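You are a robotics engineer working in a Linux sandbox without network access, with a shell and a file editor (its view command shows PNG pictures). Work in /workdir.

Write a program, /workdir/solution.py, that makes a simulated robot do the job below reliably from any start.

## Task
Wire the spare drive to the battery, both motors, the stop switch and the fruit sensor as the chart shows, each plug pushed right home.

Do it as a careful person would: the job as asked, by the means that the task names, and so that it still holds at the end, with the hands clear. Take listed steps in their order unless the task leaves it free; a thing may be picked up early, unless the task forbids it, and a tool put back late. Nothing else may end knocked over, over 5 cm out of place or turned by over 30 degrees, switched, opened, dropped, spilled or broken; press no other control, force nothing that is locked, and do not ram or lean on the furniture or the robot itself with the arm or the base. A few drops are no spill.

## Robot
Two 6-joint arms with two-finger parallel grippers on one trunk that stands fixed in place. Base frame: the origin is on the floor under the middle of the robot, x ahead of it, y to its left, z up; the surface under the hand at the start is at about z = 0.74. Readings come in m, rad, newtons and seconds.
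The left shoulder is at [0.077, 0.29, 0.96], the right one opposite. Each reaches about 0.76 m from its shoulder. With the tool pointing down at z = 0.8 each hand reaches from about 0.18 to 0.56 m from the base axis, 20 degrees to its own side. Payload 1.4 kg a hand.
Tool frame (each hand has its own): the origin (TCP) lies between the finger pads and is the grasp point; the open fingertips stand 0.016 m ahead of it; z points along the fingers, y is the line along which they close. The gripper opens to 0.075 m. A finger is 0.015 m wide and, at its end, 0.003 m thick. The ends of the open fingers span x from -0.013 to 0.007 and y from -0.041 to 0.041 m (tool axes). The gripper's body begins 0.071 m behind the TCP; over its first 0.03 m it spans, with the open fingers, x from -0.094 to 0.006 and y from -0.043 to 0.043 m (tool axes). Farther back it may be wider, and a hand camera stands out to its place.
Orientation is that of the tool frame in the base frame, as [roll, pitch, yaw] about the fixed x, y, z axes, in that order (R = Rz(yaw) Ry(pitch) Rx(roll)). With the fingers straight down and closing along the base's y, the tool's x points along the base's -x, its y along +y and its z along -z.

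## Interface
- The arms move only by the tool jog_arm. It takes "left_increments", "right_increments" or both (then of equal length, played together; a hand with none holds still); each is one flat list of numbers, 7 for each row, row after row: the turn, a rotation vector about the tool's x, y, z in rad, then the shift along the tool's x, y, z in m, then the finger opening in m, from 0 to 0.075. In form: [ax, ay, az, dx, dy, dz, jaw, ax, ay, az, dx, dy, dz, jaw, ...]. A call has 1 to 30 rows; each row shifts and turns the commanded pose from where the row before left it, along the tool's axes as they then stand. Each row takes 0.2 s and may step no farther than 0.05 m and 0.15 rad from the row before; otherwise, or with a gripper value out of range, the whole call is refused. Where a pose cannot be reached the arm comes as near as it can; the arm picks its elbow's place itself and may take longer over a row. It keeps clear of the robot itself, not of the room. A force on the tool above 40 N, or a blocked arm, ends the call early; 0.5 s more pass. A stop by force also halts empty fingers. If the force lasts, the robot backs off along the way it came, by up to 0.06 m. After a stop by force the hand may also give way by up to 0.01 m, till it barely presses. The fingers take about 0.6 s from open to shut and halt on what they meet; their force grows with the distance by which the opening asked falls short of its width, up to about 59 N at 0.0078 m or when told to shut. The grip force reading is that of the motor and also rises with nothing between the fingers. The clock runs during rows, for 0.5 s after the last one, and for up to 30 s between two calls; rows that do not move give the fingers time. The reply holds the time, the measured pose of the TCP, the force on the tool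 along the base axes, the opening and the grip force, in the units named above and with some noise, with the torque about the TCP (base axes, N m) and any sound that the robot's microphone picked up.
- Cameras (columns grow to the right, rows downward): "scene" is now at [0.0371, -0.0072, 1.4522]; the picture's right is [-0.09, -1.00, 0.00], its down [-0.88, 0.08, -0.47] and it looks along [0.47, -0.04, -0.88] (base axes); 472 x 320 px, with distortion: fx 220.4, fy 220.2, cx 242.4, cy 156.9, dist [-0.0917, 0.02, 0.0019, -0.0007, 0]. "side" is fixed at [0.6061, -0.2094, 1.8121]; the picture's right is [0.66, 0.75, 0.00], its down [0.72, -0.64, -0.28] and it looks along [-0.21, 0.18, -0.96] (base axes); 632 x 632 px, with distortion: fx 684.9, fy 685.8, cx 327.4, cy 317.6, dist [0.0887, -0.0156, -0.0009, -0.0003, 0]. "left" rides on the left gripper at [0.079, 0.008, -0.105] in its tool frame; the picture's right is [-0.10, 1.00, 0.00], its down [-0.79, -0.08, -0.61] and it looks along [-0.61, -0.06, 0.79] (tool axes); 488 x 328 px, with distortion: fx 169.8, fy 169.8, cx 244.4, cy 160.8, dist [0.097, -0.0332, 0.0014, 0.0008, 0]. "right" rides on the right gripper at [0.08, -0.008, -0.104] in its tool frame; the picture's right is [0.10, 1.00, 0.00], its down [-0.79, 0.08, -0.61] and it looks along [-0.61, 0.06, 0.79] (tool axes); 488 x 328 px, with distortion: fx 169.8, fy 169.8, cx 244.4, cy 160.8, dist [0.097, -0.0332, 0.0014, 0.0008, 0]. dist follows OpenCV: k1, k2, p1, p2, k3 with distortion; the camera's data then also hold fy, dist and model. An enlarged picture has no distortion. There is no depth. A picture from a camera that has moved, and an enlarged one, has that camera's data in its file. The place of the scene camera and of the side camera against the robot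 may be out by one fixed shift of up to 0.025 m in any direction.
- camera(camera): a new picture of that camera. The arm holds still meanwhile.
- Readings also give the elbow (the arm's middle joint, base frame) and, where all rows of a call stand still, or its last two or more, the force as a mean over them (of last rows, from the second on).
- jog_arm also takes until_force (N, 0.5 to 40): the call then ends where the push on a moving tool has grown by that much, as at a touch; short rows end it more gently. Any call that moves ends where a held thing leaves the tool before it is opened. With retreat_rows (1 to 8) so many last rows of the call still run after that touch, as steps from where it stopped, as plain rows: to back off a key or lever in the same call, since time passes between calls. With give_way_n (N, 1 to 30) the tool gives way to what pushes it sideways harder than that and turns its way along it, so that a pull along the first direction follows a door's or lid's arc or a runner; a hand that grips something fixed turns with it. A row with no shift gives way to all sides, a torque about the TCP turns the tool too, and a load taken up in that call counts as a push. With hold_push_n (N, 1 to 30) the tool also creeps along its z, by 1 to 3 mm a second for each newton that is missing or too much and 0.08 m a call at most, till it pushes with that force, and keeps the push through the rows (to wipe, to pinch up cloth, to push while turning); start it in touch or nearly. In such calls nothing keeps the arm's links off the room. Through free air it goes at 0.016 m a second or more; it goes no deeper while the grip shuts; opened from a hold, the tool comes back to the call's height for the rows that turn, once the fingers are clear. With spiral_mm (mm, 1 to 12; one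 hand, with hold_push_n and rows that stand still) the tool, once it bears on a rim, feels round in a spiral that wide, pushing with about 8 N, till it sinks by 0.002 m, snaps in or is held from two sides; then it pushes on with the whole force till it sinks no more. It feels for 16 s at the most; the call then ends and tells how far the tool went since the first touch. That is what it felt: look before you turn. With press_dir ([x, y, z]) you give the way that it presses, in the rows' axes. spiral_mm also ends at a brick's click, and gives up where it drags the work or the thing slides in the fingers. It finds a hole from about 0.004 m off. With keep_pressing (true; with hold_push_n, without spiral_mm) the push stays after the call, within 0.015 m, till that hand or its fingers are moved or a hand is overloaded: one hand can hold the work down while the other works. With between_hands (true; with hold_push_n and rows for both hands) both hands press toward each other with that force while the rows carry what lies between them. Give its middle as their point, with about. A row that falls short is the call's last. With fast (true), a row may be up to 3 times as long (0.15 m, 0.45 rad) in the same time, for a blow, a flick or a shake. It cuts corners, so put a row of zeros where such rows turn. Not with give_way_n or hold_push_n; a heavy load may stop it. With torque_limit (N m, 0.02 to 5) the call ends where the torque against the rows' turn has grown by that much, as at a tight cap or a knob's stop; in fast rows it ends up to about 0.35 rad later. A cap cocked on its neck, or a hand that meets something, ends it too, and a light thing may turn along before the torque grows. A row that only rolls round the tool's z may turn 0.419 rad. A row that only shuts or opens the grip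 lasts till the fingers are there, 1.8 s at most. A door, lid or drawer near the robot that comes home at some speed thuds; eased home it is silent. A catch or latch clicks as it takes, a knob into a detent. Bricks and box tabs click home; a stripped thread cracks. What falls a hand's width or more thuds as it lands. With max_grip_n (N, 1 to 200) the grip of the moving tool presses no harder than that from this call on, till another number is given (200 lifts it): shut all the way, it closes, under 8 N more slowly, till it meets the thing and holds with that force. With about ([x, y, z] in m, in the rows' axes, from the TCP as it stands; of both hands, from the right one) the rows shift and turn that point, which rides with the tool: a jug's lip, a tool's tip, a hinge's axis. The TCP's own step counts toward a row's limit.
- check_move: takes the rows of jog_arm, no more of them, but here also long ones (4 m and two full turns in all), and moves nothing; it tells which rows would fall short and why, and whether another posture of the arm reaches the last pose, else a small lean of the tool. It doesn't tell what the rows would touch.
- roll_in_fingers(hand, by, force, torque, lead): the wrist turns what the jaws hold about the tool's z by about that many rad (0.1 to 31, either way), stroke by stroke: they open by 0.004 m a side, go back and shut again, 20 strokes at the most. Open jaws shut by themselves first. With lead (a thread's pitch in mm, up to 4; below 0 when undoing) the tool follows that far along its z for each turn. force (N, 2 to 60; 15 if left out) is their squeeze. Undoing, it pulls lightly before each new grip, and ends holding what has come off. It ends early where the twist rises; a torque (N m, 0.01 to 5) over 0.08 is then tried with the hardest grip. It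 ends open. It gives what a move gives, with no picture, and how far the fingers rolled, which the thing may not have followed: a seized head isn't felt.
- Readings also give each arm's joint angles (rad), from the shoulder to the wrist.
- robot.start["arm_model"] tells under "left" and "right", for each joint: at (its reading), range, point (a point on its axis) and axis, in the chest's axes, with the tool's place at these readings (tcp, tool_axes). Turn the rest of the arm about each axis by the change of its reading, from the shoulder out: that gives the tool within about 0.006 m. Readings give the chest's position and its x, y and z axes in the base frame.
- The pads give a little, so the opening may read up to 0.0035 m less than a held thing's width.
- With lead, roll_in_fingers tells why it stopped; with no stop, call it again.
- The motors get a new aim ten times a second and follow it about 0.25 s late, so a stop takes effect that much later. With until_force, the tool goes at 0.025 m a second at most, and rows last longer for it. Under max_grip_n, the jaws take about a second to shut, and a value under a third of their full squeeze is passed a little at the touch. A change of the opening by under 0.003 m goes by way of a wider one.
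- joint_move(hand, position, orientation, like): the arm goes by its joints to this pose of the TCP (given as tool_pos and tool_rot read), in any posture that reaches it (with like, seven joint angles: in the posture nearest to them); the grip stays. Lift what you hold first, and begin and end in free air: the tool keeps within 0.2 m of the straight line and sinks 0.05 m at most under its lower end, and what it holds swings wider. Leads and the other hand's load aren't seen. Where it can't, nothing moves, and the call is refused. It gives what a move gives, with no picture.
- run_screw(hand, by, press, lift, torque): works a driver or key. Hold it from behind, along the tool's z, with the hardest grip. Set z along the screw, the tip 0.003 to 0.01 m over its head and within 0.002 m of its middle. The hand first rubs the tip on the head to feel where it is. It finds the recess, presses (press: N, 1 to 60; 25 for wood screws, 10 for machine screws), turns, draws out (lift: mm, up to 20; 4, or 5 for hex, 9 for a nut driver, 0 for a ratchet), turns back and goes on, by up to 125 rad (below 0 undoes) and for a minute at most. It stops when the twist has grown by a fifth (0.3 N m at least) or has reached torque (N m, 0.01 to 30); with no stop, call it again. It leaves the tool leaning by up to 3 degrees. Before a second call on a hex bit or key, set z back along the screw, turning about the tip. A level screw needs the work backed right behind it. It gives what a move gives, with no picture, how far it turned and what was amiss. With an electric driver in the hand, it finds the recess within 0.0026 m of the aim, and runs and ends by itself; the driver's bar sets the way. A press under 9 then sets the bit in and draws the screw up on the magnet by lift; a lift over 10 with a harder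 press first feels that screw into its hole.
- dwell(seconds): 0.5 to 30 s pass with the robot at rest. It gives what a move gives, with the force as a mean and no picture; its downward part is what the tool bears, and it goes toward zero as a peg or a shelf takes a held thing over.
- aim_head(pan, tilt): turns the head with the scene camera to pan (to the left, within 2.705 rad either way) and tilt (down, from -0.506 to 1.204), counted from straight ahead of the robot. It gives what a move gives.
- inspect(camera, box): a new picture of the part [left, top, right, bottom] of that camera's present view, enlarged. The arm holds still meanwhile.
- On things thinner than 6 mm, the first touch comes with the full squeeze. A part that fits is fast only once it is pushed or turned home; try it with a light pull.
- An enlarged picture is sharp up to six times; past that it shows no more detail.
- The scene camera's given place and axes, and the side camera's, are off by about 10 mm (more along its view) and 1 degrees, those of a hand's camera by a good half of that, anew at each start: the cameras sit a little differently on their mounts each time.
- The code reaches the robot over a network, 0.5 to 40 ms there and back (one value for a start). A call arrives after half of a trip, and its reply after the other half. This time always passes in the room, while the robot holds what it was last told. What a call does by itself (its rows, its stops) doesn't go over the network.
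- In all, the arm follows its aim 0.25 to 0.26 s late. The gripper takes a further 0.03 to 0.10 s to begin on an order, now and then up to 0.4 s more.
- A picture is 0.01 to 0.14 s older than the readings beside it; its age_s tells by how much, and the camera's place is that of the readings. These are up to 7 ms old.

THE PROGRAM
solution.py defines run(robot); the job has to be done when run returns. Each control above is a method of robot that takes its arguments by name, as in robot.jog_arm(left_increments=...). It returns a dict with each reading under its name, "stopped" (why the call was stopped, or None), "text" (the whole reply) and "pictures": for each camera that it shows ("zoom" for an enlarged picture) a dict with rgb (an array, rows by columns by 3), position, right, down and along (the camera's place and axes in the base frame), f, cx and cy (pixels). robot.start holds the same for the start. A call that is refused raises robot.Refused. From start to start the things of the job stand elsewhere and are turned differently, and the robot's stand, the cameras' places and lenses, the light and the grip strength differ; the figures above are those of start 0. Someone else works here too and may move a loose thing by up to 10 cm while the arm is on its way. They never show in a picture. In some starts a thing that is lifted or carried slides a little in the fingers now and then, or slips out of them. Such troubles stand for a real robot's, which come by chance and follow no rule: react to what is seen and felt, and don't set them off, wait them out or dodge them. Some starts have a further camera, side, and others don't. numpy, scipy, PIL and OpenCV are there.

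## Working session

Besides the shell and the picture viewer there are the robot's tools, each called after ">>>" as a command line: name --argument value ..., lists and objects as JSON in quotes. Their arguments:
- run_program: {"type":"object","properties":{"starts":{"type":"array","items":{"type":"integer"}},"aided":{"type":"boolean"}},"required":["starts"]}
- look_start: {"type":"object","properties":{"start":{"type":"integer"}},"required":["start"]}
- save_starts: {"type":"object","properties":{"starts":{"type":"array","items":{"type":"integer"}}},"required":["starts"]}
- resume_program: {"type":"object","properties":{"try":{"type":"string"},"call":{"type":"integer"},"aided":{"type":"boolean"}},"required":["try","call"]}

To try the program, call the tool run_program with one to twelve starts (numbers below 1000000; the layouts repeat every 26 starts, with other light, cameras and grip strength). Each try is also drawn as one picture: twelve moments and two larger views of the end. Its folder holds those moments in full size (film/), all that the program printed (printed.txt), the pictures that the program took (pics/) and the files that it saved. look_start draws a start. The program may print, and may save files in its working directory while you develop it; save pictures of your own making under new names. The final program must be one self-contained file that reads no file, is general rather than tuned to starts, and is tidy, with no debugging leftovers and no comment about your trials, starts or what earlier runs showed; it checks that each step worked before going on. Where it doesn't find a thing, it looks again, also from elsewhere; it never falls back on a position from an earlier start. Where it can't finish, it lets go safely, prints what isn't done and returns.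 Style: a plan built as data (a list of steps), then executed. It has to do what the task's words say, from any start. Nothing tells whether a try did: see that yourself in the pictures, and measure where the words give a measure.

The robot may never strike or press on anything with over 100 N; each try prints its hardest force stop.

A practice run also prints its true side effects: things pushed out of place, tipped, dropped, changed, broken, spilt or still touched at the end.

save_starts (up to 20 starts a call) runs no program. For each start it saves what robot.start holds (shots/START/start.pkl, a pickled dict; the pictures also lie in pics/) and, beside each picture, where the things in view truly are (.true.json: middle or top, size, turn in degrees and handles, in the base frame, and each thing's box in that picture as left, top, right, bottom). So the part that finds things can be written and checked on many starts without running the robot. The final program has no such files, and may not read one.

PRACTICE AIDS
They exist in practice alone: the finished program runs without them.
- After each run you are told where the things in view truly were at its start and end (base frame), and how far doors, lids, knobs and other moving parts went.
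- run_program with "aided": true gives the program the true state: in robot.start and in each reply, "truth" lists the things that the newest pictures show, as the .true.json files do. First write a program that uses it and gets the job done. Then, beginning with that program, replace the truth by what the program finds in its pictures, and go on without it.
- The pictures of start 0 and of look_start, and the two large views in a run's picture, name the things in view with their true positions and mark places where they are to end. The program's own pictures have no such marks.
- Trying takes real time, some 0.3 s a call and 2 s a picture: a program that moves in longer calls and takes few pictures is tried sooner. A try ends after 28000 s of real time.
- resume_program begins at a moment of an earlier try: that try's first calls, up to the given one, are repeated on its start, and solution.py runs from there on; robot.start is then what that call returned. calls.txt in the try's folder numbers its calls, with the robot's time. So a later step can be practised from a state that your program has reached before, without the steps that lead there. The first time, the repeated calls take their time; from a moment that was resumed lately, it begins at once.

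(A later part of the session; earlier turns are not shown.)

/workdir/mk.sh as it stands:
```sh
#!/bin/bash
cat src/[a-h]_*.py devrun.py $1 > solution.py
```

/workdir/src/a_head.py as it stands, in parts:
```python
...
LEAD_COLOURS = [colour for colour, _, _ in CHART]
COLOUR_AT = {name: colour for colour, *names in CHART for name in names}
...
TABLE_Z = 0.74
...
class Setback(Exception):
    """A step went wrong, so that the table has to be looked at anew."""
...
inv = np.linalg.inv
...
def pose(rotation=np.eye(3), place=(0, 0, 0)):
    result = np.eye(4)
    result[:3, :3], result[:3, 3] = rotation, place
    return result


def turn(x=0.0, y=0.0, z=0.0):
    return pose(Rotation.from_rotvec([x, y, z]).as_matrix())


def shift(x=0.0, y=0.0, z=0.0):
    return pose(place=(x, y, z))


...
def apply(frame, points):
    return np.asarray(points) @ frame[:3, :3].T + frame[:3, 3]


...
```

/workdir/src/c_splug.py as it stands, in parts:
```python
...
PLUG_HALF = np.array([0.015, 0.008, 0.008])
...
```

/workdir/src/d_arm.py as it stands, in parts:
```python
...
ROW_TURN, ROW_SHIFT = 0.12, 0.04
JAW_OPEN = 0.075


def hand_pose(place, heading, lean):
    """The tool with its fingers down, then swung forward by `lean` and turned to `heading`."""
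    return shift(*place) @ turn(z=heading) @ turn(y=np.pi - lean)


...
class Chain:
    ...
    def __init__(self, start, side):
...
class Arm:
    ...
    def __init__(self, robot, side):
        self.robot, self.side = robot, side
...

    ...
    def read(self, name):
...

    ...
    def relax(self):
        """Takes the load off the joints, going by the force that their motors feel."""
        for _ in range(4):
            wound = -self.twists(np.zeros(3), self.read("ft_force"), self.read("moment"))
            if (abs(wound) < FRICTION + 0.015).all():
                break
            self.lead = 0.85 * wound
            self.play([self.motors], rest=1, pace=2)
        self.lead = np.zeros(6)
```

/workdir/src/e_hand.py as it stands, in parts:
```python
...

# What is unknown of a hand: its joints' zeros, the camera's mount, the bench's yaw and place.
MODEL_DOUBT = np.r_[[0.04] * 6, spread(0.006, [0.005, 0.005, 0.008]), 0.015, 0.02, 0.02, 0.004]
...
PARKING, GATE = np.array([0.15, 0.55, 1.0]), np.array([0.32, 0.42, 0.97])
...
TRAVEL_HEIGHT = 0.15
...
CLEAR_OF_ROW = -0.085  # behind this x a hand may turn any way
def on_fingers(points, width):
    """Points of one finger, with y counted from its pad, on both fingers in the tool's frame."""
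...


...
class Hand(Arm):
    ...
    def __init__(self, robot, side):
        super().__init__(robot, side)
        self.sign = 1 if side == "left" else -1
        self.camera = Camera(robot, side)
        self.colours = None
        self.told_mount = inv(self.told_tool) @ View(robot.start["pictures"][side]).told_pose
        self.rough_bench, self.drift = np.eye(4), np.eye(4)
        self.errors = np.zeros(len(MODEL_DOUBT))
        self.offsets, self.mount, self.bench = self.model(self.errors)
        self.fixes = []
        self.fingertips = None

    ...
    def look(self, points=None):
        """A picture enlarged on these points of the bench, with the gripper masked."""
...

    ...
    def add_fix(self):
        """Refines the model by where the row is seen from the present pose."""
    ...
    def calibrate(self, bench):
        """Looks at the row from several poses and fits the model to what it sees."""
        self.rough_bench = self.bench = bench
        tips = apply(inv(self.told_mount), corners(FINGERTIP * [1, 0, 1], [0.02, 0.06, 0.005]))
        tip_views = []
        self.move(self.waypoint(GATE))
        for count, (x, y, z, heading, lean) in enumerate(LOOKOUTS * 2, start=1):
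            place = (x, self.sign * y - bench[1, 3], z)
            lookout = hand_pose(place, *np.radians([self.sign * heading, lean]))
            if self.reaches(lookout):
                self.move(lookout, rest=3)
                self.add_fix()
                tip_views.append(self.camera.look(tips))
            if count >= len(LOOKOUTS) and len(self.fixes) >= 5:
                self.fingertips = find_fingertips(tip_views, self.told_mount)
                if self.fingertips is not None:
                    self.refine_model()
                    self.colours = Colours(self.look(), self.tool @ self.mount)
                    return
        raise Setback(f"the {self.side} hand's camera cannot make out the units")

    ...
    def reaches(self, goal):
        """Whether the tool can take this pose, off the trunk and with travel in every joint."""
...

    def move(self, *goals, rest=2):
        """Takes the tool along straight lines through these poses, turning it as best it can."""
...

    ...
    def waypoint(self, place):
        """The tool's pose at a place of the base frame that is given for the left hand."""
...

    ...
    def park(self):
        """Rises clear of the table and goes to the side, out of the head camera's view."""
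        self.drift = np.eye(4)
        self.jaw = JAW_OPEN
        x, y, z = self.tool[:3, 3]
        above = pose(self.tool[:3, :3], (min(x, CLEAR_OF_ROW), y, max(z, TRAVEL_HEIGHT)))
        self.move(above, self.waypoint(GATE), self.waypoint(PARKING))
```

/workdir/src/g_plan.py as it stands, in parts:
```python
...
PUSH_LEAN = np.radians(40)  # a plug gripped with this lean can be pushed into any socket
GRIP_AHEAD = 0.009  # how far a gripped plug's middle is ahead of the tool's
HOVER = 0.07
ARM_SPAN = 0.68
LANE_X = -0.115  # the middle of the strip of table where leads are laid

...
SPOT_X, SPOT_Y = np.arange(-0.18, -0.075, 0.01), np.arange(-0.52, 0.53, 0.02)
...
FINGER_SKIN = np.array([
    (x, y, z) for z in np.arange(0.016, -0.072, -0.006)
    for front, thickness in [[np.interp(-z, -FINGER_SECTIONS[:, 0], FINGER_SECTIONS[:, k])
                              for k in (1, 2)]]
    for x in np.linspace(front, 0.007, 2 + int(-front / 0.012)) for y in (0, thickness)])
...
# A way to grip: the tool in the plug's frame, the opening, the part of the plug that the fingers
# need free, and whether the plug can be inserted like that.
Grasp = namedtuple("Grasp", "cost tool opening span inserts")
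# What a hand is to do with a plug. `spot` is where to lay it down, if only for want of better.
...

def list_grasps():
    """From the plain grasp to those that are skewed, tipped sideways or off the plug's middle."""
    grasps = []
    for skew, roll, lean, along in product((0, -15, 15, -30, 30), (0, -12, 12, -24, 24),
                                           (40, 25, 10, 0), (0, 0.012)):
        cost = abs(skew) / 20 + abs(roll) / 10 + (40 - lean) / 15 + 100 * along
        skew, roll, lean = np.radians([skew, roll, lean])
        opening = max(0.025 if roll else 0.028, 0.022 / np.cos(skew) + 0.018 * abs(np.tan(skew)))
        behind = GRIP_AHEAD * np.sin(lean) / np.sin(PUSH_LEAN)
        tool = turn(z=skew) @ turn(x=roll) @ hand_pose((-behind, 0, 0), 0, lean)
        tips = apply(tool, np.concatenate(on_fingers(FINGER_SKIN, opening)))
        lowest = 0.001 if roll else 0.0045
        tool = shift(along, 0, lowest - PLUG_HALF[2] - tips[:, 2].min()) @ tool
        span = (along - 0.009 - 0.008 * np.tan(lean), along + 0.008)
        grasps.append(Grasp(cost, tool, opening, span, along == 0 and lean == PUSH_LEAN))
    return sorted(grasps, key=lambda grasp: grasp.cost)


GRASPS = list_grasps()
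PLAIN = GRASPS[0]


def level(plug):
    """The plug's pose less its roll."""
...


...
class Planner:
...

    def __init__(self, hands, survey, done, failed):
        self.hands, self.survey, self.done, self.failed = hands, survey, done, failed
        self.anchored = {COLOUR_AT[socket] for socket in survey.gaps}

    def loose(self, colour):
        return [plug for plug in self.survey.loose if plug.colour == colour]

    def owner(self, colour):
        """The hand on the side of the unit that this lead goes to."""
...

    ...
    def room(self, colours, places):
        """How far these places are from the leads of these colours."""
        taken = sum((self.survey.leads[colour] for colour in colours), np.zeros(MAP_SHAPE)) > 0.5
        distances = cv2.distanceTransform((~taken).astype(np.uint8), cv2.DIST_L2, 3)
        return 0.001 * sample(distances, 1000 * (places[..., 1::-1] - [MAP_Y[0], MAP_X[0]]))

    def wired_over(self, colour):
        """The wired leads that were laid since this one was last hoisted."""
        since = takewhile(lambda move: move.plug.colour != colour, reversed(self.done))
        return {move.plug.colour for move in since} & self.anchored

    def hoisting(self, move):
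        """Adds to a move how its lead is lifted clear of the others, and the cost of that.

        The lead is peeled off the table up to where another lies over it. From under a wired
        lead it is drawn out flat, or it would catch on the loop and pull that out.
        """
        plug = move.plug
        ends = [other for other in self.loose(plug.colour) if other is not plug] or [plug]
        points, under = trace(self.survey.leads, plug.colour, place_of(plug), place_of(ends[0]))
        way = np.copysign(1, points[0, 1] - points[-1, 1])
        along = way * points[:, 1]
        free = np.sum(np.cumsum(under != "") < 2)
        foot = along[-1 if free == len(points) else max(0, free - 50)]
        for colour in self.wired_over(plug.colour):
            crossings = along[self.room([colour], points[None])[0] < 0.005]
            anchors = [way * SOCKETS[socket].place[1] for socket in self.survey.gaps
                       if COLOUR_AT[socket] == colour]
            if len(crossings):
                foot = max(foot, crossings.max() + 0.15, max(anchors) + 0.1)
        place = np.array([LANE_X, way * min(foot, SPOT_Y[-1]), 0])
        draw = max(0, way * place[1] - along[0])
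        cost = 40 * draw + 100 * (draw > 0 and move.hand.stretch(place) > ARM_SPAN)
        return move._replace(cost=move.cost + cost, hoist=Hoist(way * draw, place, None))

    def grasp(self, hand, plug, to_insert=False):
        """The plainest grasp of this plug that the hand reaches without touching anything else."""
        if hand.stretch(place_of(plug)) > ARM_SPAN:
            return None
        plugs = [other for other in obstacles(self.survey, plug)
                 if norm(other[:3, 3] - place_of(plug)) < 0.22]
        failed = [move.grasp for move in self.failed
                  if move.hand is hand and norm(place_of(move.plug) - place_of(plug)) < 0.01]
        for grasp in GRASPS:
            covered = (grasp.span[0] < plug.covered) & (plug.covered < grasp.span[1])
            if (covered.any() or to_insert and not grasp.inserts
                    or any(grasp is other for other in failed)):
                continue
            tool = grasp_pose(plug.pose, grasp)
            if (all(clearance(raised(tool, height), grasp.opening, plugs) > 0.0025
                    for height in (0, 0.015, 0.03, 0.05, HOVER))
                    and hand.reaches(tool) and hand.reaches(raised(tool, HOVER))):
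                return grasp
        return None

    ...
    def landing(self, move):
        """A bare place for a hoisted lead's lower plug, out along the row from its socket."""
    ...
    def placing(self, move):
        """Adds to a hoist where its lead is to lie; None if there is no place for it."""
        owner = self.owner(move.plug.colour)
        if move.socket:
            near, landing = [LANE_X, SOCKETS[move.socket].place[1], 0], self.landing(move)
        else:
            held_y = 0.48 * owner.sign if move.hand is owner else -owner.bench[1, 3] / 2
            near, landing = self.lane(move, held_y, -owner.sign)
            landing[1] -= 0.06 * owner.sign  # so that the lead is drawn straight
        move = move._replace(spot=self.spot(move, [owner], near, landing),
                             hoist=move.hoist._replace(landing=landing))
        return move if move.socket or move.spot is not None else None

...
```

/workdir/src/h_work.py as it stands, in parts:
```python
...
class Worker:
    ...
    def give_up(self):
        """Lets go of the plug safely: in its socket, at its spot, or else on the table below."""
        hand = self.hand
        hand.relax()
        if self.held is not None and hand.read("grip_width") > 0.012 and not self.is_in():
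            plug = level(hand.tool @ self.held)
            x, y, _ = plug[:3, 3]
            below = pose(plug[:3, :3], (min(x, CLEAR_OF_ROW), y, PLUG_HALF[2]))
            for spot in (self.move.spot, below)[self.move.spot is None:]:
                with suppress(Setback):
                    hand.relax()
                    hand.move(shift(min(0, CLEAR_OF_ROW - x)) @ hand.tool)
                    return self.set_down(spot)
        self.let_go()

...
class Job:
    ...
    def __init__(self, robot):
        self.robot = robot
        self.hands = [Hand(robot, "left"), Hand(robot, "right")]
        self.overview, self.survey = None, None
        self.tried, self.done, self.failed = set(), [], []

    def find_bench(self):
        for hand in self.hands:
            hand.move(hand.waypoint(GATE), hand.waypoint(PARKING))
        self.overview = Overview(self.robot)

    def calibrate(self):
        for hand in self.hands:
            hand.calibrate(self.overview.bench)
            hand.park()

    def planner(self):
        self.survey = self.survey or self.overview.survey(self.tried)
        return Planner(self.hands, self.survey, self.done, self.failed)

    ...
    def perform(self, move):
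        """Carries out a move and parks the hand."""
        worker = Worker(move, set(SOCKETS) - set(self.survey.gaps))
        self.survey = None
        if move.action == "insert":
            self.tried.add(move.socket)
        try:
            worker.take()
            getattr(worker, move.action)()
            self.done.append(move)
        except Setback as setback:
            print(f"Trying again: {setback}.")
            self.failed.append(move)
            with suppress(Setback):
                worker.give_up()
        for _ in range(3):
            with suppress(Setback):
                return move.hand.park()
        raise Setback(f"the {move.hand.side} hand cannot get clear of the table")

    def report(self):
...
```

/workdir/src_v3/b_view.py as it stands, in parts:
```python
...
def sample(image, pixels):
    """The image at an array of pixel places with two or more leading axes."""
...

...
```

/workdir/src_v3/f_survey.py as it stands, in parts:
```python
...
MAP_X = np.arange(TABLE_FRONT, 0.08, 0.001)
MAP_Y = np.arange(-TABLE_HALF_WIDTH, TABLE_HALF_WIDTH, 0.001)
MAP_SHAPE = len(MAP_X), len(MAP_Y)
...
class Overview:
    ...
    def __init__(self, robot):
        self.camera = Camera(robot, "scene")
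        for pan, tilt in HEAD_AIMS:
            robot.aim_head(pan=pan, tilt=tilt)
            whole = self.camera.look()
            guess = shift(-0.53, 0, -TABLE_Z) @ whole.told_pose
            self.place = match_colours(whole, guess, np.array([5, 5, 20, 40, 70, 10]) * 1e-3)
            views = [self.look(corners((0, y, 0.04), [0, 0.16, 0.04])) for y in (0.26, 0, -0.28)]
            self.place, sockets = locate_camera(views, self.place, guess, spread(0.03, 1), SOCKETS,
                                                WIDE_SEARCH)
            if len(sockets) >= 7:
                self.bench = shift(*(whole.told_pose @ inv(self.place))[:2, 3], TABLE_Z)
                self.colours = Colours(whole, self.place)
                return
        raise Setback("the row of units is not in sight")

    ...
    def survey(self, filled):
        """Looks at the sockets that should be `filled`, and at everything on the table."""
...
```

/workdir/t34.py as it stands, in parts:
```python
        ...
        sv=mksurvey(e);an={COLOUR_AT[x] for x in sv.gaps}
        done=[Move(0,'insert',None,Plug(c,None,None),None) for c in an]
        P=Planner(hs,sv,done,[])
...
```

```bash
cd /workdir && python t33.py 25 3; python t30.py 25 3 144 | cut -c1-220|grep -v "^le"|tail -12
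```

```text
start1 [ 16  65 334 -79] [  7   6  14 -44] [-17 -12 -44   8] [  4   0 -16   2] F 1.5 open [ 0  0 35  0] next [-43   4 -36  15]
start1 [  7  76 323 -50] [-5 15 58  2] [ 1  3  6 -9] F 1.3 open [ 0  0 35  0] next [-30   6 -34   7]
start1 [ 16  61 349 -95] [-12  -8 -31 -35] [ 1  5 24  2] F 1.6 open [ 0  0 35 -1] next [-60  27 -39  14]
start1 [ 16  72 332 -63] [ -4   8  39 -21] [-4  0  2  1] F 1.5 open [ 0 -1 38 -2] next [-33 -10 -45  15]
start1 [ 17  72 331 -75] [  3   7  23 -41] [ 0  0 -7  1] F 0.2 open [ 0 -2 47  0] next [-40  -9 -38  16]
start1 [ 14  84 355   0] [-10  11  48 -11] [-5  3  4 16] F 2.6 open [ 0  0 33  0] next [-27  -5 -33   0]
start1 [ 13  71 316 -67] [ 1 12 49 -7] [  5   4   8 -14] F 1.5 open [ 0  0 40  0] next [-33  -2 -35   6]
start1 [ 16  83 359  34] [-7  6 28 13] F 4.5 open [-2  0  0  2] next [-39   2 -20  -1]
start1 [ 15  85 370 -29] [-6 10 45 -7] [3 4 8 5] F 0.9 open [ 0  0 49  2] next [-38  -8 -57  -1]
start1 [ 12  75 347  55] [ 4  8 29 12] F 2.2 open [ 0 -1 27 -2] next [-46   6 -39   5]
start1 [ 19  68 352 -77] [  0   7  33 -17] [-12 -12 -54 -19] [-2  7 41  0] [ 2  4  8 25] F 1.4 open [ 0  0 56 -7] next [-43  -3 -55  21]
start1 [ 12  83 373 -11] [  4  13  51 -17] [ -8  -6 -31   3] [-2  1  0  7] F 1.1 open [ 0  0 29  0] next [-38   1 -30   1]
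start1 [ 17  64 366 -74] [ 11   8  21 -21] F 2.0 open [ 2 -2 32  2] next [-55   8 -76 -17]
start1 [ 17  78 374 -44] [ 2 10 45  3] [-10  -6 -22  -6] F 2.0 open [ 2  0 52  0] next [-53   0 -76   6]
start1 [  18   70  375 -100] [ -6  -2 -10 -22] F 2.0 open [ 0  0 37 -2] next [-44  -5 -58  11]
start1 [ 16  81 379 -45] [ 1 11 50 -4] [-5 -1 -6 11] F 1.3 open [ 4 -1 59  0] next [-44  -4 -58   1]
start1 [ 21  74 367 -69] [ -5  -4 -18 -43] [ -2   5  22 -15] F 2.6 open [ 2  0 32  0] next [-44   6 -31   9]
start1 [ 13  82 376   0] [-2  7 32  4] [-2  0 -6  5] F 0.6 open [ 0  0 54  2] next [-37   2 -52  -4]
start1 [ 20  76 364 -47] [  2  12  56 -19] [ -5  -4 -18  -9] F 1.1 open [ 5  0 70  0] next [-60  -1 -78   9]
start1 [ 13  76 366  48] [-15   5  42   2] [ 6  7 19 10] F 1.5 open [ 0  0 45  1] next [-32  -1 -45  -6]
start3 [ 19  64 335 -80] [ -2   6  34 -28] [ -9 -11 -49 -24] [ 3  2 -1 16] F 1.0 open [ 0  0 33  0] next [-31 -19 -30  14]
start3 [ 14  87 368 -12] [ -8   3   9 -28] [ 1  5 17 -1] F 1.3 open [ 0  0 30  0] next [-31  -5 -23   1]
start3 [ 14  56 328 -82] [ -1  -2 -15 -35] [  4   9  46 -12] [-12 -12 -51 -11] [ 6 11 51 28] F 2.9 open [ 0  0 35 -2] next [-46  -7 -35  11]
start3 [  8  65 312 -58] [  2   9  42 -37] [-4  2  7  6] F 1.8 open [ 0  0 52 -3] next [-46   2 -44  15]
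start3 [ 12  69 314 -54] [14 19 70 -9] [-13  -8 -23 -28] [-10  -3  -9  17] F 2.3 open [ 0  0 42  0] next [-35  -8 -44  10]
start3 [ 12  88 373  -2] [-5  3  8 -9] F 2.5 open [0 0 7 0] next [-21   1 -12   0]
start3 [ 18  79 345 -61] [-6  7 29 -9] F 4.4 open [ 0 -2 -1  0] next [ -2 -26  24  16]
start3 [ 12  79 338  23] [-4 11 46 16] [ 1  7 24 -8] F 2.1 open [ 0 -4 26  0] next [-33   1 -30   0]
start3 [ 22  83 361 -56] [-8  5 21 -2] F 4.2 open [-2  0  0  0] next [-38  -1  -3   0]
start3 [  9  69 312  69] [ -7  13  60 -10] [ -6  -3 -15   1] F 1.3 open [ 0  0 42  0] next [-43   5 -36   0]
-- 144
143 422 right 1 from [ 0.44  0.47  2.2  -0.23  1.85  0.33] lead [-0.013  0.015 -0.038 -0.089  0.05   0.014] 
    cmd [ 0.41  0.48  2.11 -0.43  1.92  0.34] err [-0.02  -0.009 -0.036 -0.254  0.071  0.009] F [-20.5, -1.2, 3.7] w 0.0151 tool [ 0.468 -0.149  0.798]  {'pace': 3, 'hold_push_n': 14, 'press_dir': [-0.7621707625163202, 0
144 423 right 1 from [ 0.43  0.49  2.14 -0.17  1.85  0.33] lead [-0.027 -0.015 -0.067 -0.293  0.052  0.   ] 
    cmd [ 0.43  0.49  2.14 -0.17  1.85  0.33] err [-0.005 -0.001  0.003 -0.02   0.008 -0.006] F [-3.8, 0.3, 2.1] w 0.0151 tool [ 0.463 -0.146  0.796]  {'pace': 2}
```

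```bash
cd /workdir && python - <<'E'
def sub(f,a,b):
    s=open('src/'+f).read();assert s.count(a)==1,(f,a,s.count(a));open('src/'+f,'w').write(s.replace(a,b))
sub('d_arm.py','FRICTION + 0.015','FRICTION + 0.035')
sub('d_arm.py','0.85 * wound','0.9 * wound')
sub('g_plan.py','''# need free, and whether the plug can be inserted like that.
Grasp = namedtuple("Grasp", "cost tool opening span inserts")''','''# need free, where a cable would be pinched with it, and whether it can be inserted like that.
Grasp = namedtuple("Grasp", "cost tool opening span sweep inserts")''')
s=open('src/g_plan.py').read()
a=s.index('def list_grasps');b=s.index('GRASPS = list_grasps()')
s=s[:a]+'''def list_grasps():
    """From the plain grasp to those that are high, skewed, tipped sideways or off the middle."""
    grasps = []
    tips = [(0, 0.0045), (0, ABOVE_CABLES), *product((-12, 12, -24, 24), [0.001])]
    for skew, (roll, lowest), lean, along in product((0, -15, 15, -30, 30), tips, (40, 25, 10, 0),
                                                     (0, 0.012)):
        cost = abs(skew) / 20 + abs(roll) / 10 + (40 - lean) / 15 + 100 * along
        cost += 1.5 * (lowest == ABOVE_CABLES)
        skew, roll, lean = np.radians([skew, roll, lean])
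        opening = max(0.025 if roll else 0.028, 0.022 / np.cos(skew) + 0.018 * abs(np.tan(skew)))
        behind = GRIP_AHEAD * np.sin(lean) / np.sin(PUSH_LEAN)
        tool = turn(z=skew) @ turn(x=roll) @ hand_pose((-behind, 0, 0), 0, lean)
        ends = apply(tool, np.concatenate(on_fingers(FINGER_SKIN[:4], opening)))
        tool = shift(along, 0, lowest - PLUG_HALF[2] - ends[:, 2].min()) @ tool
        span = (along - 0.009 - 0.008 * np.tan(lean), along + 0.008)
        low = ends[ends[:, 2] - ends[:, 2].min() + lowest < ABOVE_CABLES]
        sweep = np.concatenate([low + [along + x, 0, 0] for x in (-0.016, 0, 0.016)])
        grasps.append(Grasp(cost, tool, opening, span, sweep, along == 0 and lean == PUSH_LEAN))
    return sorted(grasps, key=lambda grasp: grasp.cost)


'''+s[b:]
open('src/g_plan.py','w').write(s)
sub('g_plan.py','HOVER = 0.07\n','HOVER = 0.07\nABOVE_CABLES = 0.008  # fingertips this high over the table close over a cable\n')
sub('g_plan.py','''        for grasp in GRASPS:
            covered = (grasp.span[0] < plug.covered) & (plug.covered < grasp.span[1])
            if (covered.any() or to_insert and not grasp.inserts
                    or any(grasp is other for other in failed)):
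                continue
''','''        others = set(LEAD_COLOURS) - {plug.colour}
        for grasp in GRASPS:
            covered = (grasp.span[0] < plug.covered) & (plug.covered < grasp.span[1])
            sweep = apply(level(plug.pose), grasp.sweep)[None]
            if (covered.any() or to_insert and not grasp.inserts
                    or any(grasp is other for other in failed)
                    or sweep.size and self.room(others, sweep).min() < 0.005):
                continue
''')
sub('g_plan.py','''        taken = sum((self.survey.leads[colour] for colour in colours), np.zeros(MAP_SHAPE)) > 0.5
        distances = cv2.distanceTransform((~taken).astype(np.uint8), cv2.DIST_L2, 3)
        return 0.001 * sample(distances, 1000 * (places[..., 1::-1] - [MAP_Y[0], MAP_X[0]]))
''','''        cells = 1000 * (places[..., 1::-1] - [MAP_Y[0], MAP_X[0]])
        distances = [sample(self.distances[colour], cells) for colour in colours]
        return 0.001 * np.min([np.full(cells.shape[:-1], 1000), *distances], axis=0)
''')
sub('g_plan.py','''        self.anchored = {COLOUR_AT[socket] for socket in survey.gaps}
''','''        self.anchored = {COLOUR_AT[socket] for socket in survey.gaps}
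        self.distances = {colour: cv2.distanceTransform(np.uint8(lead < 0.5), cv2.DIST_L2, 3)
                          for colour, lead in survey.leads.items()}
''')
sub('g_plan.py','''        for colour in self.wired_over(plug.colour):
''','''        for colour in self.anchored & {*under, *self.lifted_since(plug.colour)}:
''')
sub('g_plan.py','''    def wired_over(self, colour):
        """The wired leads that were laid since this one was last hoisted."""
        since = takewhile(lambda move: move.plug.colour != colour, reversed(self.done))
        return {move.plug.colour for move in since} & self.anchored
''','''    def lifted_since(self, colour):
        """The leads that were lifted later than this one, and so may lie over it."""
        return takewhile(lambda other: other != colour, reversed(self.lifted))
''')
sub('g_plan.py','''    def __init__(self, hands, survey, done, failed):
        self.hands, self.survey, self.done, self.failed = hands, survey, done, failed''','''    def __init__(self, hands, survey, lifted, failed):
        self.hands, self.survey, self.lifted, self.failed = hands, survey, lifted, failed''')
sub('g_plan.py','''            landing[1] -= 0.06 * owner.sign  # so that the lead is drawn straight
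''','''            landing[1] = np.clip(landing[1] - 0.06 * owner.sign, *SPOT_Y[[0, -1]])  # draws it taut
''')
sub('h_work.py','self.tried, self.done, self.failed = set(), [], []','self.tried, self.lifted, self.failed = set(), [], []')
sub('h_work.py','self.survey, self.done, self.failed)','self.survey, self.lifted, self.failed)')
sub('h_work.py','''            getattr(worker, move.action)()
            self.done.append(move)
''','''            self.lifted.append(move.plug.colour)
            getattr(worker, move.action)()
''')
sub('h_work.py','''        for _ in range(3):
            with suppress(Setback):
                return move.hand.park()
        raise Setback(f"the {move.hand.side} hand cannot get clear of the table")
''','''        move.hand.park()
''')
sub('h_work.py','''            hand.move(hand.waypoint(GATE), hand.waypoint(PARKING))
''','''            hand.park()
''')
sub('e_hand.py','''        x, y, z = self.tool[:3, 3]
        above = pose(self.tool[:3, :3], (min(x, CLEAR_OF_ROW), y, max(z, TRAVEL_HEIGHT)))
        self.move(above, self.waypoint(GATE), self.waypoint(PARKING))
''','''        for _ in range(4):
            x, y, z = self.tool[:3, 3]
            above = pose(self.tool[:3, :3], (min(x, CLEAR_OF_ROW), y, max(z, TRAVEL_HEIGHT)))
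            with suppress(Setback):
                return self.move(above, self.waypoint(GATE), self.waypoint(PARKING))
        raise Setback(f"the {self.side} hand cannot get clear of the table")
''')
sub('e_hand.py','''        self.rough_bench, self.drift = np.eye(4), np.eye(4)
''','''        self.rough_bench, self.drift = USUAL_BENCH, np.eye(4)
''')
sub('e_hand.py','''        self.move(self.waypoint(GATE))
        for count''','''        with suppress(Setback):
            self.move(self.waypoint(GATE))
        for count''')
sub('e_hand.py','''            if self.reaches(lookout):
                self.move(lookout, rest=3)
                self.add_fix()
                tip_views.append(self.camera.look(tips))
''','''            if self.reaches(lookout):
                with suppress(Setback):
                    self.move(lookout, rest=3)
                self.add_fix()
                tip_views.append(self.camera.look(tips))
''')
sub('f_survey.py','guess = shift(-0.53, 0, -TABLE_Z) @ whole.told_pose','guess = inv(USUAL_BENCH) @ whole.told_pose')
sub('d_arm.py','JAW_OPEN = 0.075\n','JAW_OPEN = 0.075\n')
sub('e_hand.py','# What is unknown of a hand:','USUAL_BENCH = shift(0.53, 0, TABLE_Z)  # where in the base frame the search for the row begins\n# What is unknown of a hand:')
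E
sed -i "s/        done=\[Move(0,'insert',None,Plug(c,None,None),None) for c in an\]/        done=list(an)/" t34.py; python t34.py 25 9 8 6
```

```text
start 9 [0.5056 0.0363]
   3 wirin insert left red [88.0, -198.0, 401.0] 0.0 POWER port [-90.0, -140.0, 120.0] [0.0, -66.0, -120.0, 520.0] 0.0 0.7s ['0mm', '0mm', '0mm']
   42 wirin insert left blue [-95.0, -63.0, -302.0] 1.2 X port [-90.0, -150.0, 40.0] [-0.0, -90.0, -120.0, 480.0] 1.2 0.6s ['0mm', '0mm', '0mm']
   85 wirin None None 0.0s None
   85 fetch None None 0.0s None
   85 fetch lay_down right green [-96.0, -138.0, -150.0] 3.7 None [-90.0, -180.0, -440.0] [-0.0, -150.0, -150.0, 90.0] 6.7 0.4s ['0mm', '0mm', '0mm']
   137 wirin None None 0.0s None
   176 wirin None None 0.0s None
start 8 [ 0.5471 -0.0031]
   3 wirin insert left red [92.0, -47.0, 343.0] 0.8 POWER port [-90.0, -130.0, 80.0] [0.0, -122.0, -120.0, 520.0] 0.8 0.5s ['0mm', '0mm', '0mm']
   38 wirin insert left blue [89.0, -37.0, 5.0] 2.7 X port [-90.0, -130.0, 80.0] [0.0, -460.0, -130.0, 480.0] 2.7 0.5s ['31mm', '0mm', '0mm']
   73 wirin insert right yellow [84.0, -167.0, 20.0] 0.0 Y port [90.0, -140.0, -80.0] [0.0, -446.0, -140.0, -440.0] 0.0 0.5s ['0mm', '0mm', '0mm']
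   73 fetch None None 0.5s None
   73 fetch lay_down left green [92.0, -88.0, 452.0] 0.0 None [-60.0, -140.0, -140.0] [22.0, 474.0, -130.0, 520.0] 9.9 1.2s ['0mm', '0mm', '0mm']
   127 wirin insert right white [-90.0, -96.0, -444.0] 0.0 STOP port [75.0, -110.0, -120.0] [-0.0, -344.0, -110.0, -480.0] 0.0 0.5s ['0mm', '0mm', '0mm']
   164 wirin insert right green [-79.0, -148.0, -530.0] 0.0 SENSOR port [90.0, -100.0, -140.0] [-0.0, -395.0, -120.0, -520.0] 0.0 0.5s ['0mm', '0mm', '0mm']
start 6 [ 0.53   -0.0575]
   3 wirin insert left red [98.0, -62.0, 297.0] 0.8 POWER port [-90.0, -120.0, 100.0] [0.0, 62.0, -120.0, 520.0] 0.8 0.4s ['0mm', '0mm', '0mm']
   38 wirin lay_down right blue [-94.0, -73.0, -292.0] 0.0 None [45.0, -130.0, 80.0] [-0.0, -26.0, -130.0, -520.0] 9.0 0.6s ['0mm', '0mm', '0mm']
   82 wirin insert right yellow [-88.0, -160.0, -370.0] 0.0 Y port [90.0, -140.0, -40.0] [-0.0, 94.0, -150.0, -440.0] 0.0 0.8s ['0mm', '0mm', '0mm']
   82 fetch None None 0.9s None
   82 fetch lay_down right green [-97.0, -78.0, -47.0] 1.5 None [-90.0, -80.0, -400.0] [-54.0, -102.0, -80.0, 90.0] 6.7 1.2s ['0mm', '0mm', '0mm']
   133 wirin insert right white [-85.0, -107.0, -457.0] 0.0 STOP port [90.0, -80.0, -80.0] [-0.0, -344.0, -120.0, -480.0] 0.0 0.5s ['0mm', '0mm', '0mm']
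   173 wirin insert right green [-90.0, -77.0, -526.0] 0.0 SENSOR port [75.0, -100.0, -120.0] [-0.0, -448.0, -120.0, -520.0] 0.0 1.2s ['0mm', '0mm', '0mm']
```

```bash
cd /workdir && ./mk.sh
```

```text
(no output)
```

>>> run_program --starts '[9,11,12,13,14,15,16,17,18,19]'

```text
start 9: the program ran to its end; ended at 718 s after 545 calls; force stops 0; side effects: none; picture: runs/026_start9/film.png
truly, at the start (base frame, m): red lead middle [0.282, 0.217, 0.743]; red plug middle [0.286, 0.45, 0.748], turned 88.0 degrees; red plug middle [0.281, -0.016, 0.748], turned 81.0 degrees; blue lead middle [0.423, -0.021, 0.745]; blue plug middle [0.416, 0.209, 0.748], turned -116.0 degrees; blue plug middle [0.422, -0.252, 0.748], turned -91.0 degrees; yellow lead middle [0.283, -0.121, 0.743]; yellow plug middle [0.262, 0.111, 0.748], turned 109.0 degrees; yellow plug middle [0.304, -0.352, 0.748], turned 127.0 degrees; white lead middle [0.385, -0.121, 0.743]; white plug middle [0.42, 0.106, 0.748], turned 132.0 degrees; white plug middle [0.404, -0.351, 0.748], turned 110.0 degrees; green lead middle [0.363, 0.132, 0.743]; green plug middle [0.384, 0.364, 0.748], turned -73.0 degrees; green plug middle [0.346, -0.1, 0.748], turned -60.0 degrees
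truly, at the end (base frame, m): red lead middle [0.356, 0.26, 0.761]; red plug middle [0.469, 0.151, 0.78], turned -104.0 degrees; red plug middle [0.469, 0.37, 0.781], turned 90.0 degrees; blue lead middle [0.357, 0.161, 0.761]; blue plug middle [0.469, 0.248, 0.781], turned 90.0 degrees; blue plug middle [0.469, 0.099, 0.78], turned -78.0 degrees; yellow lead middle [0.354, -0.051, 0.76]; yellow plug middle [0.469, 0.049, 0.78], turned 84.0 degrees; yellow plug middle [0.469, -0.149, 0.78], turned -87.0 degrees; white lead middle [0.364, -0.134, 0.764]; white plug middle [0.469, -0.245, 0.781], turned 90.0 degrees; white plug middle [0.469, -0.001, 0.78], turned -87.0 degrees; green lead middle [0.369, -0.187, 0.761]; green plug middle [0.469, -0.051, 0.78], turned 90.0 degrees; green plug middle [0.47, -0.335, 0.78], turned -90.0 degrees
moves RRBBggYYWWGG cpu 43 calls 545 ['All ten plugs are home.']

start 11: the program ran to its end; ended at 644 s after 512 calls; force stops 0; side effects: none; picture: runs/026_start11/film.png
truly, at the start (base frame, m): red lead middle [0.33, 0.112, 0.743]; red plug middle [0.345, 0.344, 0.748], turned 134.0 degrees; red plug middle [0.314, -0.121, 0.748], turned 50.0 degrees; blue lead middle [0.472, -0.172, 0.743]; blue plug middle [0.474, 0.06, 0.748], turned 43.0 degrees; blue plug middle [0.472, -0.405, 0.748], turned 124.0 degrees; yellow lead middle [0.347, -0.12, 0.743]; yellow plug middle [0.35, 0.113, 0.748], turned 109.0 degrees; yellow plug middle [0.344, -0.353, 0.748], turned 147.0 degrees; white lead middle [0.42, -0.098, 0.743]; white plug middle [0.412, 0.135, 0.748], turned -85.0 degrees; white plug middle [0.417, -0.33, 0.748], turned 97.0 degrees; green lead middle [0.427, 0.109, 0.743]; green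 plug middle [0.456, 0.34, 0.748], turned 81.0 degrees; green plug middle [0.401, -0.122, 0.748], turned 96.0 degrees
truly, at the end (base frame, m): red lead middle [0.405, 0.212, 0.76]; red plug middle [0.519, 0.101, 0.78], turned -84.0 degrees; red plug middle [0.519, 0.32, 0.78], turned 90.0 degrees; blue lead middle [0.413, 0.092, 0.76]; blue plug middle [0.519, 0.049, 0.78], turned -39.0 degrees; blue plug middle [0.519, 0.197, 0.78], turned 91.0 degrees; yellow lead middle [0.404, -0.098, 0.76]; yellow plug middle [0.519, -0.198, 0.78], turned -106.0 degrees; yellow plug middle [0.519, -0.001, 0.78], turned -72.0 degrees; white lead middle [0.409, -0.171, 0.763]; white plug middle [0.519, -0.295, 0.781], turned 90.0 degrees; white plug middle [0.519, -0.05, 0.779], turned -125.0 degrees; green lead middle [0.417, -0.242, 0.765]; green plug middle [0.519, -0.385, 0.781], turned 90.0 degrees; green plug middle [0.519, -0.101, 0.78], turned -108.0 degrees
moves RRBBgYYWWGG cpu 41 calls 512 ['All ten plugs are home.']

start 12: the program ran to its end; ended at 766 s after 576 calls; force stops 0; side effects: none; picture: runs/026_start12/film.png
truly, at the start (base frame, m): red lead middle [0.498, 0.103, 0.743]; red plug middle [0.431, 0.321, 0.748], turned 147.0 degrees; red plug middle [0.504, -0.126, 0.748], turned -43.0 degrees; blue lead middle [0.481, -0.115, 0.743]; blue plug middle [0.469, 0.117, 0.748], turned 96.0 degrees; blue plug middle [0.484, -0.348, 0.748], turned 100.0 degrees; yellow lead middle [0.355, -0.22, 0.743]; yellow plug middle [0.332, 0.012, 0.748], turned 115.0 degrees; yellow plug middle [0.377, -0.452, 0.748], turned 153.0 degrees; white lead middle [0.413, -0.165, 0.743]; white plug middle [0.414, 0.068, 0.748], turned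 82.0 degrees; white plug middle [0.411, -0.398, 0.748], turned 51.0 degrees; green lead middle [0.51, 0.204, 0.744]; green plug middle [0.485, 0.429, 0.748], turned -125.0 degrees; green plug middle [0.52, -0.023, 0.748], turned 86.0 degrees
truly, at the end (base frame, m): red lead middle [0.406, 0.21, 0.761]; red plug middle [0.519, 0.101, 0.78], turned -100.0 degrees; red plug middle [0.519, 0.32, 0.78], turned 91.0 degrees; blue lead middle [0.399, 0.117, 0.762]; blue plug middle [0.519, 0.198, 0.781], turned -90.0 degrees; blue plug middle [0.519, 0.051, 0.78], turned 107.0 degrees; yellow lead middle [0.405, -0.103, 0.757]; yellow plug middle [0.519, -0.001, 0.78], turned 74.0 degrees; yellow plug middle [0.519, -0.198, 0.78], turned 30.0 degrees; white lead middle [0.409, -0.176, 0.762]; white plug middle [0.519, -0.295, 0.781], turned 90.0 degrees; white plug middle [0.519, -0.051, 0.78], turned 114.0 degrees; green lead middle [0.416, -0.244, 0.766]; green plug middle [0.519, -0.101, 0.78], turned 89.0 degrees; green plug middle [0.519, -0.385, 0.781], turned -90.0 degrees
moves RRbBBggYyYWWGG cpu 49 calls 576 ['All ten plugs are home.']

start 13: the program ran to its end; ended at 686 s after 542 calls; force stops 0; side effects: none; picture: runs/026_start13/film.png
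truly, at the start (base frame, m): red lead middle [0.339, 0.211, 0.743]; red plug middle [0.331, 0.443, 0.748], turned 139.0 degrees; red plug middle [0.346, -0.022, 0.748], turned 55.0 degrees; blue lead middle [0.425, -0.201, 0.743]; blue plug middle [0.435, 0.032, 0.748], turned 63.0 degrees; blue plug middle [0.427, -0.434, 0.748], turned 99.0 degrees; yellow lead middle [0.355, -0.273, 0.743]; yellow plug middle [0.309, -0.045, 0.748], turned 108.0 degrees; yellow plug middle [0.4, -0.501, 0.748], turned 133.0 degrees; white lead middle [0.403, -0.111, 0.743]; white plug middle [0.421, 0.12, 0.748], turned 93.0 degrees; white plug middle [0.389, -0.344, 0.748], turned 68.0 degrees; green lead middle [0.4, 0.158, 0.743]; green plug middle [0.409, 0.391, 0.748], turned 75.0 degrees; green plug middle [0.374, -0.073, 0.748], turned 65.0 degrees
truly, at the end (base frame, m): red lead middle [0.356, 0.211, 0.76]; red plug middle [0.469, 0.101, 0.78], turned -80.0 degrees; red plug middle [0.47, 0.32, 0.78], turned 90.0 degrees; blue lead middle [0.36, 0.094, 0.76]; blue plug middle [0.469, 0.049, 0.78], turned -76.0 degrees; blue plug middle [0.47, 0.198, 0.78], turned 91.0 degrees; yellow lead middle [0.354, -0.1, 0.76]; yellow plug middle [0.469, -0.001, 0.78], turned 97.0 degrees; yellow plug middle [0.469, -0.199, 0.78], turned -88.0 degrees; white lead middle [0.359, -0.176, 0.763]; white plug middle [0.469, -0.295, 0.78], turned 90.0 degrees; white plug middle [0.469, -0.051, 0.78], turned -83.0 degrees; green lead middle [0.367, -0.244, 0.766]; green plug middle [0.469, -0.385, 0.781], turned 91.0 degrees; green plug middle [0.469, -0.101, 0.78], turned -59.0 degrees
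moves RRBBgYYWWGG cpu 42 calls 542 ['All ten plugs are home.']

start 14: the program ran to its end; ended at 729 s after 582 calls; force stops 0; side effects: none; picture: runs/026_start14/film.png
truly, at the start (base frame, m): red lead middle [0.322, 0.192, 0.743]; red plug middle [0.309, 0.424, 0.748], turned 141.0 degrees; red plug middle [0.335, -0.041, 0.748], turned 57.0 degrees; blue lead middle [0.441, 0.055, 0.744]; blue plug middle [0.371, 0.275, 0.748], turned -149.0 degrees; blue plug middle [0.524, -0.16, 0.748], turned 29.0 degrees; yellow lead middle [0.455, -0.195, 0.744]; yellow plug middle [0.413, 0.033, 0.748], turned -119.0 degrees; yellow plug middle [0.516, -0.42, 0.748], turned 107.0 degrees; white lead middle [0.436, -0.066, 0.743]; white plug middle [0.473, 0.164, 0.748], turned -78.0 degrees; white plug middle [0.403, -0.294, 0.748], turned -95.0 degrees; green lead middle [0.401, 0.178, 0.744]; green plug middle [0.415, 0.41, 0.748], turned -168.0 degrees; green plug middle [0.389, -0.053, 0.748], turned 27.0 degrees
truly, at the end (base frame, m): red lead middle [0.406, 0.309, 0.761]; red plug middle [0.519, 0.201, 0.78], turned 108.0 degrees; red plug middle [0.519, 0.42, 0.78], turned 91.0 degrees; blue lead middle [0.4, 0.219, 0.76]; blue plug middle [0.519, 0.151, 0.78], turned -87.0 degrees; blue plug middle [0.519, 0.298, 0.781], turned 90.0 degrees; yellow lead middle [0.423, 0.021, 0.764]; yellow plug middle [0.519, 0.101, 0.78], turned 88.0 degrees; yellow plug middle [0.519, -0.098, 0.78], turned -38.0 degrees; white lead middle [0.41, -0.072, 0.763]; white plug middle [0.519, -0.196, 0.78], turned 92.0 degrees; white plug middle [0.519, 0.05, 0.781], turned 75.0 degrees; green lead middle [0.417, -0.143, 0.766]; green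 plug middle [0.519, -0.285, 0.781], turned 90.0 degrees; green plug middle [0.519, -0.001, 0.78], turned -48.0 degrees
moves RRBBgYyYWWGG cpu 44 calls 582 ['All ten plugs are home.']

start 15: the program ran to its end; ended at 745 s after 568 calls; force stops 0; side effects: none; picture: runs/026_start15/film.png
truly, at the start (base frame, m): red lead middle [0.406, 0.201, 0.743]; red plug middle [0.402, 0.431, 0.748], turned -91.0 degrees; red plug middle [0.399, -0.03, 0.748], turned -100.0 degrees; blue lead middle [0.417, 0.051, 0.745]; blue plug middle [0.354, 0.273, 0.748], turned 5.0 degrees; blue plug middle [0.469, -0.176, 0.748], turned -110.0 degrees; yellow lead middle [0.384, -0.161, 0.743]; yellow plug middle [0.372, 0.071, 0.748], turned 113.0 degrees; yellow plug middle [0.396, -0.393, 0.748], turned 150.0 degrees; white lead middle [0.459, -0.059, 0.743]; white plug middle [0.49, 0.171, 0.748], turned 55.0 degrees; white plug middle [0.426, -0.29, 0.748], turned 54.0 degrees; green lead middle [0.506, 0.292, 0.743]; green plug middle [0.504, 0.525, 0.748], turned -1.0 degrees; green plug middle [0.505, 0.06, 0.748], turned -14.0 degrees
truly, at the end (base frame, m): red lead middle [0.406, 0.309, 0.761]; red plug middle [0.519, 0.2, 0.78], turned 169.0 degrees; red plug middle [0.519, 0.419, 0.78], turned 92.0 degrees; blue lead middle [0.399, 0.218, 0.761]; blue plug middle [0.519, 0.298, 0.781], turned -90.0 degrees; blue plug middle [0.519, 0.151, 0.78], turned 110.0 degrees; yellow lead middle [0.405, 0.003, 0.759]; yellow plug middle [0.52, 0.1, 0.78], turned -95.0 degrees; yellow plug middle [0.519, -0.099, 0.78], turned -88.0 degrees; white lead middle [0.41, -0.074, 0.763]; white plug middle [0.519, -0.196, 0.781], turned 92.0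 degrees; white plug middle [0.519, 0.05, 0.78], turned 83.0 degrees; green lead middle [0.417, -0.143, 0.765]; green plug middle [0.519, -0.285, 0.781], turned 90.0 degrees; green plug middle [0.519, -0.001, 0.78], turned -76.0 degrees
moves RRBBgYYgWWGG cpu 45 calls 568 ['All ten plugs are home.']

start 16: the program ran to its end; ended at 663 s after 515 calls; force stops 0; side effects: none; picture: runs/026_start16/film.png
truly, at the start (base frame, m): red lead middle [0.399, 0.098, 0.743]; red plug middle [0.414, 0.33, 0.748], turned 134.0 degrees; red plug middle [0.383, -0.135, 0.748], turned 50.0 degrees; blue lead middle [0.48, -0.203, 0.743]; blue plug middle [0.478, 0.029, 0.748], turned 44.0 degrees; blue plug middle [0.484, -0.436, 0.748], turned 125.0 degrees; yellow lead middle [0.322, -0.252, 0.743]; yellow plug middle [0.331, -0.02, 0.748], turned 107.0 degrees; yellow plug middle [0.313, -0.485, 0.748], turned 145.0 degrees; white lead middle [0.394, -0.266, 0.743]; white plug middle [0.414, -0.034, 0.748], turned 77.0 degrees; white plug middle [0.373, -0.498, 0.748], turned 46.0 degrees; green lead middle [0.444, 0.164, 0.743]; green plug middle [0.43, 0.396, 0.748], turned 68.0 degrees; green plug middle [0.458, -0.069, 0.748], turned 72.0 degrees
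truly, at the end (base frame, m): red lead middle [0.408, 0.159, 0.758]; red plug middle [0.519, 0.27, 0.78], turned -90.0 degrees; red plug middle [0.519, 0.051, 0.78], turned 94.0 degrees; blue lead middle [0.4, 0.072, 0.76]; blue plug middle [0.519, 0.001, 0.78], turned -94.0 degrees; blue plug middle [0.519, 0.149, 0.78], turned 87.0 degrees; yellow lead middle [0.404, -0.148, 0.76]; yellow plug middle [0.519, -0.051, 0.78], turned 78.0 degrees; yellow plug middle [0.52, -0.248, 0.78], turned -90.0 degrees; white lead middle [0.409, -0.225, 0.763]; white plug middle [0.519, -0.345, 0.78], turned 90.0 degrees; white plug middle [0.519, -0.101, 0.78], turned -93.0 degrees; green lead middle [0.416, -0.293, 0.765]; green plug middle [0.519, -0.434, 0.78], turned 87.0 degrees; green plug middle [0.519, -0.151, 0.78], turned -18.0 degrees
moves RRBBgYYWWGG cpu 43 calls 515 ['All ten plugs are home.']

start 17: the program ran to its end; ended at 738 s after 568 calls; force stops 0; side effects: none; picture: runs/026_start17/film.png
truly, at the start (base frame, m): red lead middle [0.352, 0.196, 0.744]; red plug middle [0.312, 0.424, 0.748], turned -166.0 degrees; red plug middle [0.413, -0.029, 0.748], turned -54.0 degrees; blue lead middle [0.499, -0.137, 0.743]; blue plug middle [0.491, 0.095, 0.748], turned 45.0 degrees; blue plug middle [0.508, -0.37, 0.748], turned 126.0 degrees; yellow lead middle [0.467, -0.032, 0.743]; yellow plug middle [0.47, 0.201, 0.748], turned 109.0 degrees; yellow plug middle [0.463, -0.265, 0.748], turned 146.0 degrees; white lead middle [0.378, -0.028, 0.743]; white plug middle [0.382, 0.205, 0.748], turned 71.0 degrees; white plug middle [0.386, -0.261, 0.748], turned 93.0 degrees; green lead middle [0.368, 0.226, 0.744]; green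 plug middle [0.418, 0.452, 0.748], turned -148.0 degrees; green plug middle [0.324, -0.001, 0.748], turned 59.0 degrees
truly, at the end (base frame, m): red lead middle [0.405, 0.31, 0.76]; red plug middle [0.519, 0.201, 0.78], turned -102.0 degrees; red plug middle [0.519, 0.419, 0.78], turned 93.0 degrees; blue lead middle [0.415, 0.189, 0.759]; blue plug middle [0.519, 0.149, 0.78], turned -55.0 degrees; blue plug middle [0.519, 0.298, 0.78], turned 80.0 degrees; yellow lead middle [0.425, 0.027, 0.763]; yellow plug middle [0.519, 0.101, 0.78], turned 89.0 degrees; yellow plug middle [0.519, -0.098, 0.78], turned -100.0 degrees; white lead middle [0.41, -0.072, 0.762]; white plug middle [0.519, -0.196, 0.78], turned 92.0 degrees; white plug middle [0.519, 0.05, 0.78], turned 76.0 degrees; green lead middle [0.417, -0.143, 0.766]; green plug middle [0.519, -0.285, 0.78], turned 110.0 degrees; green plug middle [0.519, -0.001, 0.78], turned -87.0 degrees
moves RRBBggYyYWWGG cpu 47 calls 568 ['All ten plugs are home.']

start 18: the program ran to its end; ended at 724 s after 551 calls; force stops 0; side effects: none; picture: runs/026_start18/film.png
truly, at the start (base frame, m): red lead middle [0.374, 0.063, 0.743]; red plug middle [0.394, 0.295, 0.748], turned 95.0 degrees; red plug middle [0.328, -0.164, 0.748], turned 72.0 degrees; blue lead middle [0.484, -0.125, 0.743]; blue plug middle [0.499, 0.107, 0.748], turned 81.0 degrees; blue plug middle [0.453, -0.356, 0.748], turned -65.0 degrees; yellow lead middle [0.336, -0.115, 0.743]; yellow plug middle [0.344, 0.117, 0.748], turned 93.0 degrees; yellow plug middle [0.325, -0.348, 0.748], turned 132.0 degrees; white lead middle [0.456, -0.195, 0.743]; white plug middle [0.422, 0.035, 0.748], turned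 93.0 degrees; white plug middle [0.488, -0.426, 0.748], turned 93.0 degrees; green lead middle [0.445, 0.142, 0.743]; green plug middle [0.429, 0.374, 0.748], turned 106.0 degrees; green plug middle [0.459, -0.09, 0.748], turned 93.0 degrees
truly, at the end (base frame, m): red lead middle [0.406, 0.21, 0.76]; red plug middle [0.519, 0.101, 0.78], turned 21.0 degrees; red plug middle [0.52, 0.32, 0.78], turned 90.0 degrees; blue lead middle [0.405, 0.102, 0.762]; blue plug middle [0.519, 0.198, 0.78], turned -89.0 degrees; blue plug middle [0.519, 0.049, 0.78], turned 109.0 degrees; yellow lead middle [0.404, -0.101, 0.759]; yellow plug middle [0.519, -0.199, 0.78], turned 93.0 degrees; yellow plug middle [0.519, -0.001, 0.78], turned -160.0 degrees; white lead middle [0.409, -0.176, 0.762]; white plug middle [0.519, -0.295, 0.78], turned 89.0 degrees; white plug middle [0.519, -0.051, 0.78], turned 90.0 degrees; green lead middle [0.416, -0.243, 0.765]; green plug middle [0.519, -0.385, 0.781], turned 89.0 degrees; green plug middle [0.519, -0.101, 0.78], turned 95.0 degrees
moves RRbBBgYYWWGG cpu 45 calls 551 ['All ten plugs are home.']

start 19: the program ran to its end; ended at 722 s after 566 calls; force stops 0; side effects: none; picture: runs/026_start19/film.png
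truly, at the start (base frame, m): red lead middle [0.305, 0.024, 0.743]; red plug middle [0.326, 0.255, 0.748], turned 86.0 degrees; red plug middle [0.278, -0.208, 0.748], turned -98.0 degrees; blue lead middle [0.431, -0.298, 0.743]; blue plug middle [0.439, -0.065, 0.748], turned 41.0 degrees; blue plug middle [0.424, -0.531, 0.748], turned 122.0 degrees; yellow lead middle [0.296, -0.313, 0.744]; yellow plug middle [0.318, -0.084, 0.748], turned -104.0 degrees; yellow plug middle [0.295, -0.544, 0.748], turned -110.0 degrees; white lead middle [0.313, -0.275, 0.743]; white plug middle [0.269, -0.047, 0.748], turned 92.0 degrees; white plug middle [0.351, -0.505, 0.748], turned 91.0 degrees; green lead middle [0.405, 0.066, 0.743]; green plug middle [0.402, 0.299, 0.748], turned 65.0 degrees; green plug middle [0.408, -0.167, 0.748], turned 69.0 degrees
truly, at the end (base frame, m): red lead middle [0.356, 0.112, 0.761]; red plug middle [0.469, 0.001, 0.78], turned -79.0 degrees; red plug middle [0.469, 0.221, 0.78], turned 87.0 degrees; blue lead middle [0.351, 0.036, 0.763]; blue plug middle [0.469, 0.099, 0.78], turned 76.0 degrees; blue plug middle [0.469, -0.049, 0.78], turned -92.0 degrees; yellow lead middle [0.354, -0.196, 0.759]; yellow plug middle [0.47, -0.1, 0.78], turned -73.0 degrees; yellow plug middle [0.47, -0.298, 0.78], turned -90.0 degrees; white lead middle [0.361, -0.272, 0.759]; white plug middle [0.469, -0.151, 0.78], turned 98.0 degrees; white plug middle [0.469, -0.394, 0.78], turned -92.0 degrees; green lead middle [0.368, -0.34, 0.762]; green plug middle [0.469, -0.484, 0.781], turned 87.0 degrees; green plug middle [0.469, -0.2, 0.781], turned 15.0 degrees
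moves RRbBBgYYWWGG cpu 45 calls 566 ['All ten plugs are home.']
```

```bash
cd /workdir && mkdir -p src_v4 && cp src/*.py devrun.py src_v4/ && cmp <(cat src/[a-h]_*.py devrun.py) solution.py && echo same
```

```text
same
```

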